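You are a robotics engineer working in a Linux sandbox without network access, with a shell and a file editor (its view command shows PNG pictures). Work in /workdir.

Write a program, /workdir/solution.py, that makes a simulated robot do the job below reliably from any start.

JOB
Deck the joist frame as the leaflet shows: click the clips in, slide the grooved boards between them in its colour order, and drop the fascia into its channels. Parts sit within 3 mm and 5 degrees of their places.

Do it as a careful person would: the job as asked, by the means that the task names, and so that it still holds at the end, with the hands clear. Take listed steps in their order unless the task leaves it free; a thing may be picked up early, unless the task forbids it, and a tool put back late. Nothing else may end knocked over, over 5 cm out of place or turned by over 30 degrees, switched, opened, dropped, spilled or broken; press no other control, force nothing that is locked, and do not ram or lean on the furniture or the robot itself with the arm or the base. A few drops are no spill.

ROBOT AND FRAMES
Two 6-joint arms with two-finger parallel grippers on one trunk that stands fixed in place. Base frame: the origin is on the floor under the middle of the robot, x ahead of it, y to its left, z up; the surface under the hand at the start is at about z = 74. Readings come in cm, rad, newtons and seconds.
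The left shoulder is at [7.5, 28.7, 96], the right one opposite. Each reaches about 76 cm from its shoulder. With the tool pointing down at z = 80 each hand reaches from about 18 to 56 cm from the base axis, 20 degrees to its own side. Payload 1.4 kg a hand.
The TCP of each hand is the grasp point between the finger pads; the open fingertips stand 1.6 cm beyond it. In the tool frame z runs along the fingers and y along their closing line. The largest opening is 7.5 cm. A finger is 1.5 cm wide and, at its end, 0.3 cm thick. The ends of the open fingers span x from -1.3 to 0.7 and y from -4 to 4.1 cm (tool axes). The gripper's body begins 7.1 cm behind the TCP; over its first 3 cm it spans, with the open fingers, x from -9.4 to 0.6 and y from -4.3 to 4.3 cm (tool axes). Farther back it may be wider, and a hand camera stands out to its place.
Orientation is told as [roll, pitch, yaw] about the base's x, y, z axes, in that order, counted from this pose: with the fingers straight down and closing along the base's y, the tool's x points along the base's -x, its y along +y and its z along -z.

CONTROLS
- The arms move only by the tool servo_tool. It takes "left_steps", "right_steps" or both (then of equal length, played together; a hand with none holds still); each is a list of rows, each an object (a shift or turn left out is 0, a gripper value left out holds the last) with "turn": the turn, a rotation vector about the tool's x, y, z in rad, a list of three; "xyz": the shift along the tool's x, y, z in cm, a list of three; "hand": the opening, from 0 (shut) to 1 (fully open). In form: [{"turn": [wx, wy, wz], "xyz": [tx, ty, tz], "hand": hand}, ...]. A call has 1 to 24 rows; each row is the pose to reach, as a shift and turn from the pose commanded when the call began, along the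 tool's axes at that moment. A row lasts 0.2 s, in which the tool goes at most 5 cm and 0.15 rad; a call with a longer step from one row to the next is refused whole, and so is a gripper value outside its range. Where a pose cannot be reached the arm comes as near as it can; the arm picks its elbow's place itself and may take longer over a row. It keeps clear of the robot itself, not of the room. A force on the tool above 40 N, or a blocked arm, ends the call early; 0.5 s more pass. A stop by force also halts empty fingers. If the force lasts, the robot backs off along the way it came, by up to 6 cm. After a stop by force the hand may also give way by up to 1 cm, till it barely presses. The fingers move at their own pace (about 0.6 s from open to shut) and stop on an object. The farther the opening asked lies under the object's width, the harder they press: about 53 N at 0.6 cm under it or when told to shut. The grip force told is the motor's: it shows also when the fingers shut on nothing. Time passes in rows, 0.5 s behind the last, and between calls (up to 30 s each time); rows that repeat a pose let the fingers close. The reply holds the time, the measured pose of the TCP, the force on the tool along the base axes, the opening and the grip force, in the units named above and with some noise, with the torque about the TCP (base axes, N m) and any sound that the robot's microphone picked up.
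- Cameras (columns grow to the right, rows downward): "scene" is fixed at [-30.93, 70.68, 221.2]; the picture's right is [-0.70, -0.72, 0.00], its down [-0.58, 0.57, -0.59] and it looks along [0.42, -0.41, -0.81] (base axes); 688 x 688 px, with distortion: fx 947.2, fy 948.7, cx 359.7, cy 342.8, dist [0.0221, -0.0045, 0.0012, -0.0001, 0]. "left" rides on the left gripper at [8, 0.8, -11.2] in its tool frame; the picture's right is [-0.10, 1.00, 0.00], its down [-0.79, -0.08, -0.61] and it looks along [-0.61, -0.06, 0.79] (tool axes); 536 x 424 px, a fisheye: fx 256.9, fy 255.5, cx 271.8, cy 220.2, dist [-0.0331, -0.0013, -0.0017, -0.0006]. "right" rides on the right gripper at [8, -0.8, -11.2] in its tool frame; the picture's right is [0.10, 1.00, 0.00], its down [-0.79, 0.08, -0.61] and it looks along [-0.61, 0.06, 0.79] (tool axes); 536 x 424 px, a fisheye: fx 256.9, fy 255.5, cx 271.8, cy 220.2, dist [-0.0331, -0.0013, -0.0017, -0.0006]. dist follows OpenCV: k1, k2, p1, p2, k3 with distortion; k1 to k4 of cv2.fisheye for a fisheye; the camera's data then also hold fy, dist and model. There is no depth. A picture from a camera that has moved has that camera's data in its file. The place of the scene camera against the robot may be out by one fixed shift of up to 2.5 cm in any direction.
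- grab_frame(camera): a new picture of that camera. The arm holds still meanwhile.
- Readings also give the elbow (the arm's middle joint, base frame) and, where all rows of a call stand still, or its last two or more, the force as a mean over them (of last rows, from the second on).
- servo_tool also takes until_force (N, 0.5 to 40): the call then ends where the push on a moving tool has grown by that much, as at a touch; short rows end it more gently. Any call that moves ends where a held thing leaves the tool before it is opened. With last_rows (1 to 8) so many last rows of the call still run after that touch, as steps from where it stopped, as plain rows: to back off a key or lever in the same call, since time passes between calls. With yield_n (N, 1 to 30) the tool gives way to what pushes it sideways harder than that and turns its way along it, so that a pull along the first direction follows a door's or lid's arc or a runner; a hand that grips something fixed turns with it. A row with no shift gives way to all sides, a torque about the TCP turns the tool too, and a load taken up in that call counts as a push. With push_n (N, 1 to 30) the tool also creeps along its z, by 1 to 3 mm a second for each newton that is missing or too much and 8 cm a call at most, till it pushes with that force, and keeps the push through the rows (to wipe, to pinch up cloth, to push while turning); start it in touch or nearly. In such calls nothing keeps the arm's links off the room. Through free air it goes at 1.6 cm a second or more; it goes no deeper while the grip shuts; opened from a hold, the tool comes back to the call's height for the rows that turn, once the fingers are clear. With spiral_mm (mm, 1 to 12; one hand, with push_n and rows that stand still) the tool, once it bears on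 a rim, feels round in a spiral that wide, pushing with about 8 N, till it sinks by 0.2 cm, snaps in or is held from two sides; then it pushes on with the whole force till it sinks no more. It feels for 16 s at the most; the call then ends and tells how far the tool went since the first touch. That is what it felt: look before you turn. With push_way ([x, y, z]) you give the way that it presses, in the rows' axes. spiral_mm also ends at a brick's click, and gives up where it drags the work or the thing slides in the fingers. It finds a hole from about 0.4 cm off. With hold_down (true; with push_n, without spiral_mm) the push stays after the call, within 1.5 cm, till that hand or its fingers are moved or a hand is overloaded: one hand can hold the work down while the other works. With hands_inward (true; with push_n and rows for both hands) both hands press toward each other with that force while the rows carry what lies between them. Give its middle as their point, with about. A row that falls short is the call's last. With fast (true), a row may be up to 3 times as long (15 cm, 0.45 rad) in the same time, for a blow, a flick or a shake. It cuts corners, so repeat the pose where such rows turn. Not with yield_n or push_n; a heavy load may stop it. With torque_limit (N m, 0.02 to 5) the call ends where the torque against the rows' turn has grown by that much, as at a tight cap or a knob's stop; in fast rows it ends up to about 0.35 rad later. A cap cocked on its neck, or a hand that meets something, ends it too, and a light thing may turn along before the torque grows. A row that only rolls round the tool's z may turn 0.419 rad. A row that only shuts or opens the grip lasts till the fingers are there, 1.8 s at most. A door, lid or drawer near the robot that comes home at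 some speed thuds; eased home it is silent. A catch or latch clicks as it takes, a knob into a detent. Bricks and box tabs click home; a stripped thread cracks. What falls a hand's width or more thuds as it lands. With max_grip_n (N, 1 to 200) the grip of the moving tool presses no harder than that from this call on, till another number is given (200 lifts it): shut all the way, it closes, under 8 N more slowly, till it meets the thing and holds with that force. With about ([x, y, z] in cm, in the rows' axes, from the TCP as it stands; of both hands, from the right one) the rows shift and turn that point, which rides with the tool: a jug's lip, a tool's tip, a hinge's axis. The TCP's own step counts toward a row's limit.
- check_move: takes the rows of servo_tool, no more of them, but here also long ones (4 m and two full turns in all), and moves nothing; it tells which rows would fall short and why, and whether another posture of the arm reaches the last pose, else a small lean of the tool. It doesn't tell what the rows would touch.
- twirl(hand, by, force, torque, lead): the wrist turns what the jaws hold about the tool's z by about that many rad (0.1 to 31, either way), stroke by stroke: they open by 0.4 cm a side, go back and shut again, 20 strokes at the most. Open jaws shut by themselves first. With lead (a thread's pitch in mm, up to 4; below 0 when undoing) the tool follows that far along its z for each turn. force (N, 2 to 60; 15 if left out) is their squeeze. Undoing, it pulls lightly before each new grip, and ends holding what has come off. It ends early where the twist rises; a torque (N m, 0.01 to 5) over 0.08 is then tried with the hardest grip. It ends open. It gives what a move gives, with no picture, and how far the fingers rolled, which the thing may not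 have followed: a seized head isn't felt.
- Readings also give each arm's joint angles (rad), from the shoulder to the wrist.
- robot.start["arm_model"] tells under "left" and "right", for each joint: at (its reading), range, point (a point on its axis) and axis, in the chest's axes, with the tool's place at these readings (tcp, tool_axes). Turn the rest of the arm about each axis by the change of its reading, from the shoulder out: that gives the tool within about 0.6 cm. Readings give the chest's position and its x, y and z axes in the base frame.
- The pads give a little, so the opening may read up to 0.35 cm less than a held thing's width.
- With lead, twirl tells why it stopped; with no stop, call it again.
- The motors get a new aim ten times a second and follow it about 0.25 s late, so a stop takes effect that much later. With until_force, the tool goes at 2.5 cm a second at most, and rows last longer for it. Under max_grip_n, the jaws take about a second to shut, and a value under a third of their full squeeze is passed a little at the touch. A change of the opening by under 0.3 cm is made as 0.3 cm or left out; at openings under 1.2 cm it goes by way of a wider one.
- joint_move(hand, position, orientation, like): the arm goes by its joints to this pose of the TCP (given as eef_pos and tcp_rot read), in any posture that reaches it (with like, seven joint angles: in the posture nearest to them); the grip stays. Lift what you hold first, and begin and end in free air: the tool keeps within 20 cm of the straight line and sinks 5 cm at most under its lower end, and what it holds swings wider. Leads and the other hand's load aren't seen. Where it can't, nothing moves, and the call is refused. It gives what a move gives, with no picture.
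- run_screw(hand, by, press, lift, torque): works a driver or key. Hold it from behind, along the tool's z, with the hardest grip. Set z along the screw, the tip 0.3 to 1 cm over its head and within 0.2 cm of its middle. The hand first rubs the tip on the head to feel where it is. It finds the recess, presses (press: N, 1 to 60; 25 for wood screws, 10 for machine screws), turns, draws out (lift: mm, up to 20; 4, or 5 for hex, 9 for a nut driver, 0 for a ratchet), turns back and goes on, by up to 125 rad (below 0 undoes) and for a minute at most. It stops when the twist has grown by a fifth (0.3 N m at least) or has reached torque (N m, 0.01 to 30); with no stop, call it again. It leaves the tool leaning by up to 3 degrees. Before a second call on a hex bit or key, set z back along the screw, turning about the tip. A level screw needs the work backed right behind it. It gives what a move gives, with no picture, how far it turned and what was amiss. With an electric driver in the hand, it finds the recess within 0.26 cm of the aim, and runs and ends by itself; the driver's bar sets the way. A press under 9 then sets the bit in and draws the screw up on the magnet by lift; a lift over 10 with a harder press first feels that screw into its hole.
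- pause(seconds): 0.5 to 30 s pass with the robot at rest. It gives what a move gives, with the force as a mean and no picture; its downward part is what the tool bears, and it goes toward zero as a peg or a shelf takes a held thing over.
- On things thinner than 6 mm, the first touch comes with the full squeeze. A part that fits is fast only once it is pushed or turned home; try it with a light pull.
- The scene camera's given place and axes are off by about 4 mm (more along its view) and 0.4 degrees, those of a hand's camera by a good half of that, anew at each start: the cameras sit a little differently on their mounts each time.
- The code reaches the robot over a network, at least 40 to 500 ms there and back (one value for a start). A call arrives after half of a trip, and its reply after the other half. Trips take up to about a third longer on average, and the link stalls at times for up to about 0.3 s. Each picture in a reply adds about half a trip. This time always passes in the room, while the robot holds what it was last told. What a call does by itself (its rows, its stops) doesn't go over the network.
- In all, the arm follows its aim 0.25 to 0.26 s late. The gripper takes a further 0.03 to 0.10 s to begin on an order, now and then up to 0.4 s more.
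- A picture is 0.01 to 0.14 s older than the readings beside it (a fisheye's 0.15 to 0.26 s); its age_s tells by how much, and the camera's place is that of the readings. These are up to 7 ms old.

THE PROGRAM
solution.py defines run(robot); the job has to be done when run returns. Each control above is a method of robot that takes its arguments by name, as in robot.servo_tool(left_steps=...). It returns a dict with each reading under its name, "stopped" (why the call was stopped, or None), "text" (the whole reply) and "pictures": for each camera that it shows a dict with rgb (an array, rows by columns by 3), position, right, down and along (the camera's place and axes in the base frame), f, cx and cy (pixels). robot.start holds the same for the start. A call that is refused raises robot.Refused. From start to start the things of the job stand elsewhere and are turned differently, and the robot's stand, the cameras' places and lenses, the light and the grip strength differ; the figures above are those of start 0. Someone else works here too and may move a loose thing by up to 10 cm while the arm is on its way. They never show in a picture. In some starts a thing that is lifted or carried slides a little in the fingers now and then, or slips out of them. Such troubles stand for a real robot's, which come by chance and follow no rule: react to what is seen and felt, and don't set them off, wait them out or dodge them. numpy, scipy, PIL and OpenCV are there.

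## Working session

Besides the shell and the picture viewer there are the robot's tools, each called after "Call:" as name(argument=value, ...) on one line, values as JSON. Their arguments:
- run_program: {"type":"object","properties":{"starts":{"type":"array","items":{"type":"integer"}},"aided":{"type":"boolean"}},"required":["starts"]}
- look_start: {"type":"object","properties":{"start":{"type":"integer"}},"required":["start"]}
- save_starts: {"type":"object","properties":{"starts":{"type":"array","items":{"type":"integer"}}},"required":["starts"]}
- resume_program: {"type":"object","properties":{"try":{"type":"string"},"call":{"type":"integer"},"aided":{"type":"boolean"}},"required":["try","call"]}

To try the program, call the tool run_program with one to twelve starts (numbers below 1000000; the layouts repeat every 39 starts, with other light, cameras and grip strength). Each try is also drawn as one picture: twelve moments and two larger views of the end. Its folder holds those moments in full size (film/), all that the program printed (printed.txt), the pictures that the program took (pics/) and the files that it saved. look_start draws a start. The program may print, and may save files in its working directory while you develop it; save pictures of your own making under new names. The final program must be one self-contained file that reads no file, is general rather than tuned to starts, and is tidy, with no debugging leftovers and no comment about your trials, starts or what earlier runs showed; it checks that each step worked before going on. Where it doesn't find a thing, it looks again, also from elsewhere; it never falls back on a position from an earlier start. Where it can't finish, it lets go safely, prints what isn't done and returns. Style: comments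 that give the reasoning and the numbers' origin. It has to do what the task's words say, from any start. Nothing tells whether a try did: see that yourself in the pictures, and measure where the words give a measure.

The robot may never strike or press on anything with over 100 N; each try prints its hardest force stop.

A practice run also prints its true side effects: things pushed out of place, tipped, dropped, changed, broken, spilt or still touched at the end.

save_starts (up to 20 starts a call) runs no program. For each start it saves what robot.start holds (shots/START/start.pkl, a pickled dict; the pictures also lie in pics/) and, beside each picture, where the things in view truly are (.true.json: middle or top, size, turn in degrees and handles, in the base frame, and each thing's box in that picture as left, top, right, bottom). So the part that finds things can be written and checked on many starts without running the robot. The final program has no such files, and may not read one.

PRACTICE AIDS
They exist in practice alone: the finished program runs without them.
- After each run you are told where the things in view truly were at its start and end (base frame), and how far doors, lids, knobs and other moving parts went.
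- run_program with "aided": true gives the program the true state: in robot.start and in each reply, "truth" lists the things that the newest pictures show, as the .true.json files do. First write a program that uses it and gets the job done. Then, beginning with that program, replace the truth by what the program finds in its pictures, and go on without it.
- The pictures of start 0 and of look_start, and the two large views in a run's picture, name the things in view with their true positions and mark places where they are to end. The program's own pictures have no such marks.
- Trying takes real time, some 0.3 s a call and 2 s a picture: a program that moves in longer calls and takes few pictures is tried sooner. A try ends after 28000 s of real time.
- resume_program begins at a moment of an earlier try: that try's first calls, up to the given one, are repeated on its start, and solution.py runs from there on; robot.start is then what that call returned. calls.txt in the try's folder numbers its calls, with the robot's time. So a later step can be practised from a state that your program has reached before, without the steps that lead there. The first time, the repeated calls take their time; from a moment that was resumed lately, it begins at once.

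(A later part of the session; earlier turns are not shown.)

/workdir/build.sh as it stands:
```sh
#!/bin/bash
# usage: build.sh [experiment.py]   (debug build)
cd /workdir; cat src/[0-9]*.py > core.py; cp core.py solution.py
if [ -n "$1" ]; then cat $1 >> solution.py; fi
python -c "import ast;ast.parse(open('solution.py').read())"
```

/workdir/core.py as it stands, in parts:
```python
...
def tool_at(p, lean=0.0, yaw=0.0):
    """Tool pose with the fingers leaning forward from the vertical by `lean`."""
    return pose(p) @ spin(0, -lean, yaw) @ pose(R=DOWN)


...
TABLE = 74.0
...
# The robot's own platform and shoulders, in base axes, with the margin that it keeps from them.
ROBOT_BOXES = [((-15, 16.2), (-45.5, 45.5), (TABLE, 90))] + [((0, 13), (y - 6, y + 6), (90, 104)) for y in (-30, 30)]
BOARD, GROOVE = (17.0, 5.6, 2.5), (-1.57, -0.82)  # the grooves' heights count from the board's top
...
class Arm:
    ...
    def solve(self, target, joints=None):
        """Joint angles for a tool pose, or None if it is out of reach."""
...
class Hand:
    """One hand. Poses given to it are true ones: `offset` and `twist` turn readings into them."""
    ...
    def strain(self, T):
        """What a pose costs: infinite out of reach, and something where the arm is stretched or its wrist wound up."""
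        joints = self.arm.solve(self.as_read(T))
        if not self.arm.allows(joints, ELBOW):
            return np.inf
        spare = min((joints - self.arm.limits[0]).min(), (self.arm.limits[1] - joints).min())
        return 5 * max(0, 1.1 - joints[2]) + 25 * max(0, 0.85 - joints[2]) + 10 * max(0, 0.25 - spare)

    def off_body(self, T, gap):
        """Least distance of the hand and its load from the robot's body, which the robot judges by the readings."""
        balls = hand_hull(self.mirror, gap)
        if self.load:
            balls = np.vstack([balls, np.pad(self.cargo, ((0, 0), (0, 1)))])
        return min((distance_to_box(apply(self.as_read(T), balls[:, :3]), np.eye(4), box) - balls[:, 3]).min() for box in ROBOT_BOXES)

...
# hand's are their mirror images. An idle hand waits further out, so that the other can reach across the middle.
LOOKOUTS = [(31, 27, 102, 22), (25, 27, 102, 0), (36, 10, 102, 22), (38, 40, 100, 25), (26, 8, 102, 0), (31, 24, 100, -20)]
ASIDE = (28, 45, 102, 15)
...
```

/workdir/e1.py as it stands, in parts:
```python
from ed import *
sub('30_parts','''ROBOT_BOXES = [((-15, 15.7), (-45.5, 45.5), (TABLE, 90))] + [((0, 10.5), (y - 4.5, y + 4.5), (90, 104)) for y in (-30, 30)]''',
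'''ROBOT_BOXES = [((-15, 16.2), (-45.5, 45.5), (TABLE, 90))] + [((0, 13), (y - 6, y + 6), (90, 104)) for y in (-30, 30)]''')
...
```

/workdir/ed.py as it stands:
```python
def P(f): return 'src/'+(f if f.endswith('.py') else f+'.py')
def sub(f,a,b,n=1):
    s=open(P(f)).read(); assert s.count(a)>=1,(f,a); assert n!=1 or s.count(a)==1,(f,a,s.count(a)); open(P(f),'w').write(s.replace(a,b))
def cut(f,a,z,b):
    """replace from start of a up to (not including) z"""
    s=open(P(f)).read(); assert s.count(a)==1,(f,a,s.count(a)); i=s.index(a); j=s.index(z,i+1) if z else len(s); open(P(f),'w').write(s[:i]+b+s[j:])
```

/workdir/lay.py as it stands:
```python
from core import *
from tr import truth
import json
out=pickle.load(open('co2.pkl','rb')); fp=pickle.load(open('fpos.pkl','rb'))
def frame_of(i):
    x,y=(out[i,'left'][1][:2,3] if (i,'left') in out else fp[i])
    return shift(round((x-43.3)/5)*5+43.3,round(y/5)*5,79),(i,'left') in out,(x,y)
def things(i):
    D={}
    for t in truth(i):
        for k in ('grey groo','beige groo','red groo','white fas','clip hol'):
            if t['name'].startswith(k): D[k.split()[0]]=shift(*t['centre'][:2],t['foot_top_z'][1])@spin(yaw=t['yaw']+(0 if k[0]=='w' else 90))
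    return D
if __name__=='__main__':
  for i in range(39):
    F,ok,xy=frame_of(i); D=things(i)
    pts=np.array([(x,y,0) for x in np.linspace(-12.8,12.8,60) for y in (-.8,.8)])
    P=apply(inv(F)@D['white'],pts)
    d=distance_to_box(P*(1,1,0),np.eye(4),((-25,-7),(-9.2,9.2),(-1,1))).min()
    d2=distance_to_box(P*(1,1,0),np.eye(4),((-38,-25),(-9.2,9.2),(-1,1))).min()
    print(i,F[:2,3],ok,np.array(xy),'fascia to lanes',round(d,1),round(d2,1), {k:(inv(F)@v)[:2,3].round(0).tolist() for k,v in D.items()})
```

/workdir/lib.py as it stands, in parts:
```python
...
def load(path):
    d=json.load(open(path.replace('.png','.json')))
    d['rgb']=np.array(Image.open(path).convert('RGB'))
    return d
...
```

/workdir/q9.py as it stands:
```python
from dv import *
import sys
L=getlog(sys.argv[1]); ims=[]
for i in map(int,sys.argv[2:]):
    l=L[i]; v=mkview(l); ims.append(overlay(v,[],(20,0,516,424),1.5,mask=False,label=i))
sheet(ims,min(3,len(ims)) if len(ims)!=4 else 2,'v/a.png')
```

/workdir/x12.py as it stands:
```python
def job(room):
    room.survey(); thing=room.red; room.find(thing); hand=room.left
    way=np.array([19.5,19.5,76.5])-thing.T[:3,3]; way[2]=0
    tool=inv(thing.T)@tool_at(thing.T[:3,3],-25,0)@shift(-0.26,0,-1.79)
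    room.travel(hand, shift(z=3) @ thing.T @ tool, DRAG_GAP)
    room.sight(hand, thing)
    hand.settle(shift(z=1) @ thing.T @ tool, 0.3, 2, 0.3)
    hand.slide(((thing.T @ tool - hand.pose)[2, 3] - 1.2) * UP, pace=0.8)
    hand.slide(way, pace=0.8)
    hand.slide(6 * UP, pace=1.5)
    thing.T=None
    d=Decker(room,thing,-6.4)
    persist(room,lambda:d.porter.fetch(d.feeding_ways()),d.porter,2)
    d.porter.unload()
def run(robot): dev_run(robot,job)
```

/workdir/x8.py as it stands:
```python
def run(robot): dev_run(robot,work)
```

```bash
cd /workdir && sed -e 's/ \+/ /g' runs/034_start22/trace.txt | grep -v ' like \|^ pic\|frame ' | tail -n +17 | cut -c1-170 | head -60
```

```text
 at [22.83 25.21 76.5 ] [ 0. 0. -83.76] twist [-2.47 -2.18 -2.06]
 l t=20.1 n=4 at [23.89 25.11 79.07] lag [-0.06 0.05 0.21] F [0.5 0.5 0.3] gap 2.03/0 
 l t=22.0 n=6 at [23.59 25.09 78.34] lag [-0.36 0.03 1.74] F [ 1.4 0.2 10.9] gap 2.03/0 
 l t=25.5 n=14 at [19.21 20.24 78.33] lag [-1.54 0.9 1.73] F [2.7 2.2 7. ] gap 2.03/0 
 l t=27.8 n=8 at [20.61 19.49 82.4 ] lag [-0.14 0.15 -0.2 ] F [-0.1 0.6 -0.4] gap 2.03/0 
 l t=31.3 n=14 at [ 30.89 26.93 101.78] lag [-0.11 -0.07 -0.22] F [ 0.4 -0.9 -0.2] gap 7.49/0 
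 l t=34.1 n=7 at [ 25.04 27.06 101.94] lag [ 0.04 0.06 -0.06] F [-0.4 -0.6 0.7] gap 7.49/0 
 l t=37.4 n=10 at [ 35.74 10.1 102.02] lag [-0.26 0.1 0.02] F [-2.2 0.2 -0.7] gap 7.49/0 
 l t=41.4 n=13 at [37.93 40.01 99.97] lag [-0.07 0.01 -0.03] F [-0.7 -1.1 -0.7] gap 7.49/0 
 l t=45.5 n=14 at [ 26.19 8.07 101.98] lag [ 0.19 0.07 -0.02] F [-0.8 1.1 -2. ] gap 7.49/0 
 l t=47.2 n=8 at [ 27. 11.1 101.19] lag [ -4. -12.9 1.19] F [ 0.2 -2.6 0.4] gap 7.49/0 ['left hand out of reach, approached as far as the arm can: row 2 (row 2: joint 4 a
Setback: the left arm was stopped on its way.
! 48.9 11.1 the left arm was stopped on its way
 l t=51.4 n=8 at [ 30.78 27.17 102. ] lag [-0.22 0.17 0. ] F [ 3.5 -0.7 1.7] gap 7.49/0 
 l t=54.1 n=7 at [ 24.85 27.12 102.02] lag [-0.15 0.12 0.02] F [-1. 0.3 -0.6] gap 7.49/0 
 l t=57.5 n=10 at [ 35.67 10.22 102.1 ] lag [-0.33 0.22 0.1 ] F [-0.7 1.2 -0.5] gap 7.49/0 
 l t=61.4 n=13 at [37.6 39.94 99.9 ] lag [-0.4 -0.06 -0.1 ] F [-0.1 -1. 0.6] gap 7.49/0 
 l t=65.5 n=14 at [ 25.96 8.13 102.11] lag [-0.04 0.13 0.11] F [-0.3 0.6 -1.2] gap 7.49/0 
 l t=67.3 n=8 at [ 26.91 11.05 101.1 ] lag [ -4.09 -12.95 1.1 ] F [ 1.8 -0.5 -0.4] gap 7.49/0 ['left hand out of reach, approached as far as the arm can: row 2 (row 2: jo
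Setback: the left arm was stopped on its way.
! 69.0 11.1 the left arm was stopped on its way
```

```bash
cd /workdir && cat > k12.py <<'E'
from dv import *
st=pickle.load(open('shots/15/start.pkl','rb'))
class R: start=st
h=Hand(R,'left')
for w in [(28,22,90,-15),(28,22,92,-15),(26,22,92,-15),(27,22,90,-20),(30,22,90,-15),(25,18,94,-10)]:
    T=tool_at(w[:3],w[3]); print(w,h.arm.solve(T),h.strain(T),h.off_body(T,7.5),(T@h.mount)[:3,3])
E
python k12.py; python q9.py 034_start22 5 6 9; cut -c1-150 plan_b.out
```

```text
(28, 22, 90, -15) [0.26 0.3  1.87 1.22 1.51 0.25] 0 7.77148618252617 [ 23.19  22.8  102.83]
(28, 22, 92, -15) [0.26 0.28 1.82 1.29 1.51 0.25] 0.0576966498545195 8.005794484014288 [ 23.19  22.8  104.83]
(26, 22, 92, -15) [0.27 0.21 1.91 1.27 1.5  0.26] 0 6.085951726461268 [ 21.19  22.8  104.83]
(27, 22, 90, -20) [0.25 0.35 1.86 1.27 1.48 0.24] 0 8.038305319405303 [ 23.33  22.8  103.2 ]
(30, 22, 90, -15) [0.24 0.37 1.78 1.24 1.51 0.23] 0 9.75649820945713 [ 25.19  22.8  102.83]
(25, 18, 94, -10) [0.43 0.13 1.89 1.28 1.5  0.42] 0 6.441845657243244 [ 19.09  18.8  106.36]
0 [53.3  5. ] F: r15/3 ->[-21. -27.]@90 | l25/5 ->[ 3. 21.]@0 l10/2 | l10/2 | l10/2 | F r20/4 8s
1 [53.3  5. ] F: r15/3 ->[-18. -27.]@-60 | l10/2 | l25/5 ->[ 3. 30.]@0 l10/2 | l10/2 | F r20/4 16s
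2 [48.3  0. ] F: r15/3 ->[-21. -27.]@90 | l0/0 | l0/0 | l5/1 | F r15/3 2s
3 [43.3  5. ] | l0/0 | l0/0 | l0/0 | F r15/3 1s
4 [53.3 10. ] F: r15/3 ->[-24. -27.]@90 | l10/2 | l15/3 | l10/2 | F l20/4 7s
5 [43.3 10. ] F: r15/3 ->[-18. -27.]@90 | l0/0 | l0/0 | l0/0 | F r15/3 2s
6 [43.3  0. ] | l0/0 | l0/0 | l0/0 | F r15/3 1s
7 [53.3 10. ] F: r15/3 ->[-18. -24.]@120 | l15/3 | l10/2 | l10/2 | F l20/4 11s
8 [53.3  5. ] F: r15/3 ->[-18. -27.]@90 | l10/2 | l10/2 | l10/2 | F r20/4 10s
9 [48.3 15. ] F: l15/3 ->[-18. -24.]@-60 | l0/0 | l0/0 | l0/0 | F l15/3 2s
10 [58.3  5. ] | l20/4 | l20/4 | l20/4 | F r35/7 2s
11 [58.3 -5. ] | l20/4 | l25/5 | l40/8 | F r15/3 2s
12 [53.3  5. ] | l25/5 ->[ 3. 21.]@0 l10/2 | l10/2 | l10/2 | F r20/4 2s
13 [48.3  5. ] | l0/0 | l5/1 | l0/0 | F r15/3 1s
14 [43.3  5. ] F: r35/17 ->[-18. -27.]@90 | l0/0 | l0/0 | l0/0 | F r15/3 11s
15 [43.3 -5. ] F: r15/3 ->[-18. -27.]@90 | l0/0 | l0/0 | l20/4 ->[-18.  21.]@-90 r0/0 | F r15/3 7s
16 [53.3 -5. ] | l25/5 ->[ 3. 24.]@0 l10/2 | l15/3 | r10/2 | F r15/3 2s
17 [53.3  0. ] F: r15/3 ->[-24. -27.]@90 | l10/2 | l10/2 | l15/3 | F r15/3 2s
18 [53.3  0. ] | l10/2 | l15/3 | l15/3 | F r15/3 1s
19 [53.3  5. ] | l10/2 | l10/2 | l10/2 | F r20/4 2s
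20 [43.3  5. ] F: r15/3 ->[-18. -27.]@90 | l0/0 | l0/0 | l0/0 | F r15/3 2s
21 [48.3 -5. ] F: r15/3 ->[-12. -18.]@0 | l0/0 | l5/1 | l20/4 ->[-18.  18.]@-90 r0/0 | F r15/3 8s
22 [43.3  0. ] | l0/0 | l0/0 | r25/5 ->[-18.  24.]@90 l0/0 | F r15/3 8s
23 [43.3  5. ] | l0/0 | l0/0 | l0/0 | F r15/3 1s
24 [43.3  0. ] F: r15/3 ->[-18. -27.]@90 | l0/0 | l0/0 | l0/0 | F r15/3 2s
25 [53.3  0. ] F: r15/3 ->[-12. -18.]@0 | l10/2 | l10/2 | l15/3 | F r15/3 4s
26 [48.3 15. ] F: r15/3 ->[-21. -27.]@90 | l0/0 | l20/4 ->[ 3. 33.]@0 l0/0 | l0/0 | F l15/3 7s
27 [53.3  5. ] F: r15/3 ->[-18. -27.]@90 | l10/2 | l10/2 | l10/2 | F r20/4 11s
28 [48.3 -5. ] | l0/0 | l0/0 | r5/1 | F r15/3 1s
29 [43.3 10. ] | l0/0 | l0/0 | l0/0 | F l15/3 1s
30 [43.3 10. ] | l0/0 | l0/0 | l0/0 | F r15/3 1s
31 [43.3 10. ] F: r15/3 ->[-18. -24.]@120 | l0/0 | l0/0 | l0/0 | F l15/3 2s
32 [53.3  0. ] | l10/2 | l25/5 ->[ 3. 21.]@0 l10/2 | l15/3 | F r15/3 4s
33 [53.3  5. ] F: r15/3 ->[-18. -30.]@-60 | l10/2 | l10/2 | l10/2 | F r20/4 11s
34 [48.3 10. ] F: r15/3 ->[-24. -27.]@90 | l0/0 | l20/4 ->[ 3. 33.]@0 l0/0 | l0/0 | F l15/3 9s
35 [43.3  0. ] | l0/0 | l0/0 | r0/0 | F r15/3 1s
36 [43.3 -5. ] F: r15/3 ->[-18. -27.]@90 | l0/0 | l0/0 | l20/4 ->[-18.  21.]@-90 r0/0 | F r15/3 9s
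37 [43.3 15. ] | no hand can move the grey board to a better place 3s
38 [53.3  0. ] F: r15/3 ->[-18. -24.]@-60 | l10/2 | l10/2 | r10/2 | F r15/3 2s
```

View /workdir/v/a.png

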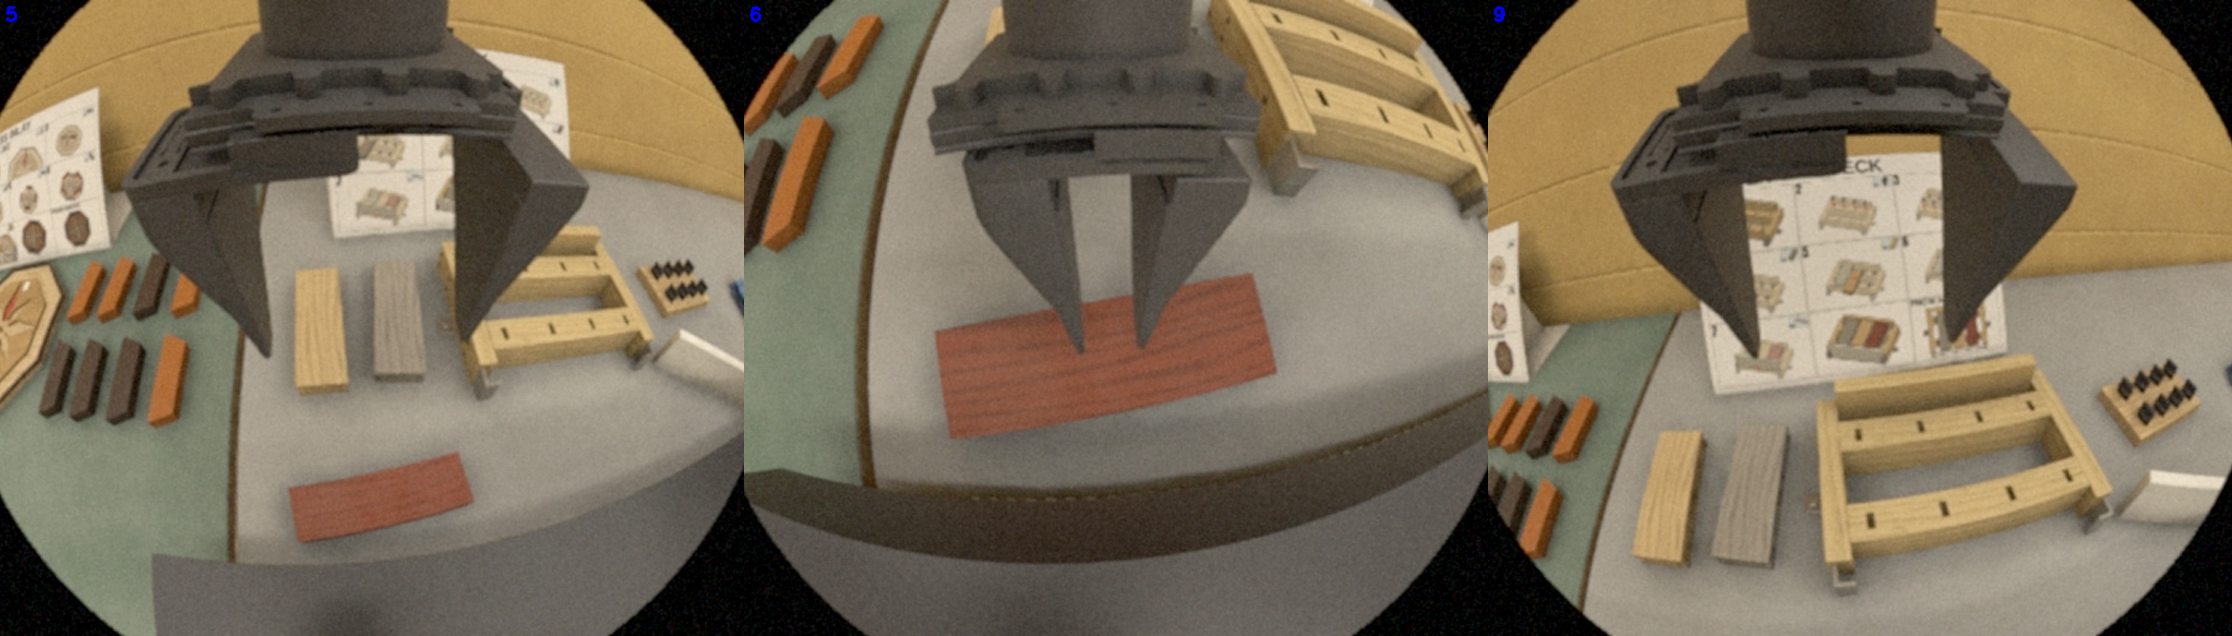

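```bash
cd /workdir && cat > e3.py <<'E'
from ed import *
sub('50_room',"(31, 24, 100, -20)]","(28, 22, 90, -15)]")
sub('30_parts',"((-15, 16.2), (-45.5, 45.5), (TABLE, 90))] + [((0, 13), (y - 6, y + 6), (90, 104))","((-15, 16), (-45.5, 45.5), (TABLE, 90))] + [((0, 10.5), (y - 4.5, y + 4.5), (90, 104))")
E
python e3.py; sed -i 's/19.5,19.5,76.5/20.8,19.5,76.5/' x12.py; ./build.sh x12.py; (python plan.py > plan_b.out 2>&1 &)
```

```text
(no output)
```

Call:
run_program(starts=[22], aided=true)

```text
start 22: the program ran to its end; ended at 90 s after 47 calls; force stops 0; side effects: none; picture: runs/035_start22/film.png
truly, at the start (base frame, cm): grey grooved board middle [44.4, 20.9, 75.2], turned -96.0 degrees; beige grooved board middle [43.7, 30.4, 75.2], turned -89.0 degrees; red grooved board middle [22.4, 25.3, 75.2], turned 7.0 degrees; white fascia board middle [26.7, -27.6, 77.7], turned -122.0 degrees; black deck clip middle [43.2, -26.1, 76.6], turned -86.0 degrees; black deck clip middle [43.4, -29.9, 76.6], turned -86.0 degrees; black deck clip middle [43.7, -33.7, 76.6], turned -86.0 degrees; black deck clip middle [44.0, -37.5, 76.6], turned -86.0 degrees; black deck clip middle [48.2, -25.8, 76.6], turned -86.0 degrees; black deck clip middle [48.4, -29.6, 76.6], turned -86.0 degrees; black deck clip middle [48.7, -33.4, 76.6], turned -86.0 degrees; black deck clip middle [49.0, -37.2, 76.6], turned -86.0 degrees; clip holder middle [46.1, -31.7, 75.0], turned -86.0 degrees
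truly, at the end (base frame, cm): grey grooved board middle [44.4, 20.9, 75.2], turned -96.0 degrees; beige grooved board middle [43.7, 30.4, 75.2], turned -89.0 degrees; red grooved board middle [23.5, 20.9, 75.2], turned 5.0 degrees; white fascia board middle [26.7, -27.6, 77.7], turned -122.0 degrees; black deck clip middle [43.2, -26.1, 76.6], turned -86.0 degrees; black deck clip middle [43.4, -29.9, 76.6], turned -86.0 degrees; black deck clip middle [43.7, -33.7, 76.6], turned -86.0 degrees; black deck clip middle [44.0, -37.5, 76.6], turned -86.0 degrees; black deck clip middle [48.2, -25.8, 76.6], turned -86.0 degrees; black deck clip middle [48.4, -29.6, 76.6], turned -86.0 degrees; black deck clip middle [48.7, -33.4, 76.6], turned -86.0 degrees; black deck clip middle [49.0, -37.2, 76.6], turned -86.0 degrees; orange border piece middle [37.2, 48.9, 75.1], turned -1.0 degrees; brown border piece middle [37.2, 55.5, 75.1], turned 1.0 degrees; brown border piece middle [37.2, 62.1, 75.1], turned 1.0 degrees; brown border piece middle [37.2, 68.7, 75.1], turned 1.0 degrees
! 43.4 11.0 the left arm was stopped on its way
 13 pics 71s
```

```bash
cd /workdir && sed -e 's/ \+/ /g' runs/035_start22/trace.txt | grep -v ' like \|^ pic\|frame ' | tail -n +22 | cut -c1-170 | head -50
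```

```text
 l t=30.9 n=14 at [ 30.91 26.93 101.66] lag [-0.09 -0.07 -0.34] F [ 0.4 -0.6 -0.2] gap 7.49/0 
 l t=33.7 n=7 at [ 25.05 27.05 101.96] lag [ 0.05 0.05 -0.04] F [ 0.1 -0.3 0.2] gap 7.49/0 
spotted red board [19.28 20.49 76.5 ] [ 0. 0. -83.17]
DRAG left 1.2713741528596345 [19.78 19.63 78.01] [ 0. 25. -60.] [4. 0. 0.]
 l t=41.8 n=17 at [20.25 20.23 87.52] lag [0.47 0.59 6.51] F [-1.3 -0.5 0.6] gap 2.03/0 ["left hand out of reach, approached as far as the arm can: row 11 (row 11: the ar
Setback: the left arm was stopped on its way.
! 43.4 11.0 the left arm was stopped on its way
DRAG left 1.2713741528596345 [19.78 19.63 78.01] [ 0. 25. -60.] [4. 0. 0.]
 l t=49.7 n=5 at [19.83 19.57 80.96] lag [ 0.05 -0.07 -0.05] F [0. 0.2 0.6] gap 2.03/0 
 red board 0.88/94 moved [-0.15 0.21 0.23] [ 1.55 0.29 -1.31]
 at [19. 20.53 76.5 ] [ 0. 0. -84.49] twist [-2.3 0.37 -1.79]
 l t=51.3 n=3 at [19.45 19.74 79.06] lag [0.02 0.02 0. ] F [1.4 0.4 0.3] gap 2.03/0 
 l t=53.1 n=6 at [19.18 20.21 78.34] lag [-0.25 0.49 1.53] F [ 1.4 -1.5 8.8] gap 2.03/0 
 l t=55.6 n=9 at [21.71 21.06 78.33] lag [-1.72 1.34 1.52] F [-1.9 -0.1 4.5] gap 2.03/0 
 l t=57.5 n=6 at [23.62 19.77 78.37] lag [-1.58 1.45 1.56] F [-2.1 2. 5.4] gap 2.03/0 
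 l t=59.7 n=8 at [25.17 18.48 82.42] lag [-0.03 0.16 -0.39] F [-0.7 -0.3 -1.1] gap 2.03/0 
 l t=64.2 n=19 at [ 30.87 26.85 101.58] lag [-0.13 -0.15 -0.42] F [ 0.2 0.1 -0.2] gap 7.49/0 
spotted red board [23.57 20.57 76.5 ] [ 0. 0. -83.76]
FETCH red board right 1 (np.float64(2.3676710262296137), 180) (np.float64(8.520524387838602), 0)
 l t=67.4 n=9 at [ 28.16 44.89 101.93] lag [ 0.16 -0.11 -0.07] F [ 0. -0.7 -0.8] gap 7.49/0 
 r t=70.6 n=13 at [25.48 -7.23 91.76] lag [-0.14 -0.08 0.02] F [-2.4 -2.5 -1.5] gap 6.89/0 
 r t=73.9 n=13 at [24.43 14.02 82.47] lag [ 0.15 -0.04 0.33] F [0.3 0.8 0.1] gap 6.89/0 
 red board 1.00/134 moved [-0.19 0.07 0.18] [ 0.59 0.5 -0.36]
 at [23.67 20.53 76.5 ] [ 0. 0. 95.88] twist [-0.05 -2.27 -0.9 ]
 r t=75.8 n=5 at [24.28 14.03 79.09] lag [ 0.09 -0.03 0.27] F [-0.6 0.3 0.8] gap 6.89/0 
 red board 1.00/115 moved [-0. -0.06 0.04] [ 0.49 0.24 -0.17]
 at [23.84 20.59 76.5 ] [ 0. 0. 95.71] twist [ 0.24 -2.74 -0.91]
 r t=77.7 n=5 at [24.45 14.11 76.15] lag [ 0.05 -0.01 0.27] F [ 0.2 -1.9 0.7] gap 6.89/0 
 grasp off [0.02 0.1 0.03] [-0.24 -0.2 0.5 ]
 r t=79.2 n=3 at [24.43 14.15 76.12] lag [0.03 0.03 0.24] F [-0.8 -2.7 0.3] gap 5.59/53 
 r t=80.7 n=4 at [24.22 13.55 77.67] lag [-0.18 -0.57 -1.21] F [-1. -1.5 -1.9] gap 5.59/53 
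 r t=81.9 n=3 at [24.36 13.69 78.06] lag [-0.13 -0.42 -1.09] F [ 1.4 0.2 -1.7] gap 5.59/53 
 r t=83.2 n=3 at [24.45 14.06 77.54] lag [-0.04 -0.05 0.39] F [-0.4 1.4 -0.6] gap 5.59/53 
 r t=84.2 n=2 at [24.51 14.16 77.52] lag [-0.01 -0.01 0.76] F [ 0.7 -1.3 -1.4] gap 5.59/53 
 r t=86.3 n=7 at [24.56 14.39 76.15] lag [0.04 0.22 1.57] F [0. 0.8 2.2] gap 5.59/53 
 put [ 0.26 -0.12 0.05] [-0.35 -0.43 -0.18]
 r t=87.8 n=3 at [24.58 14.38 76.12] lag [0.06 0.21 1.54] F [-0.8 0.3 0.6] gap 6.89/0 
 r t=89.8 n=7 at [24.62 14.37 80.02] lag [0.1 0.2 0.44] F [-0.9 0. 0.1] gap 6.89/0 
```

```bash
cd /workdir && ./build.sh x8.py; grep -c . plan_b.out; grep 'no hand\|reach' plan_b.out
```

```text
0
```

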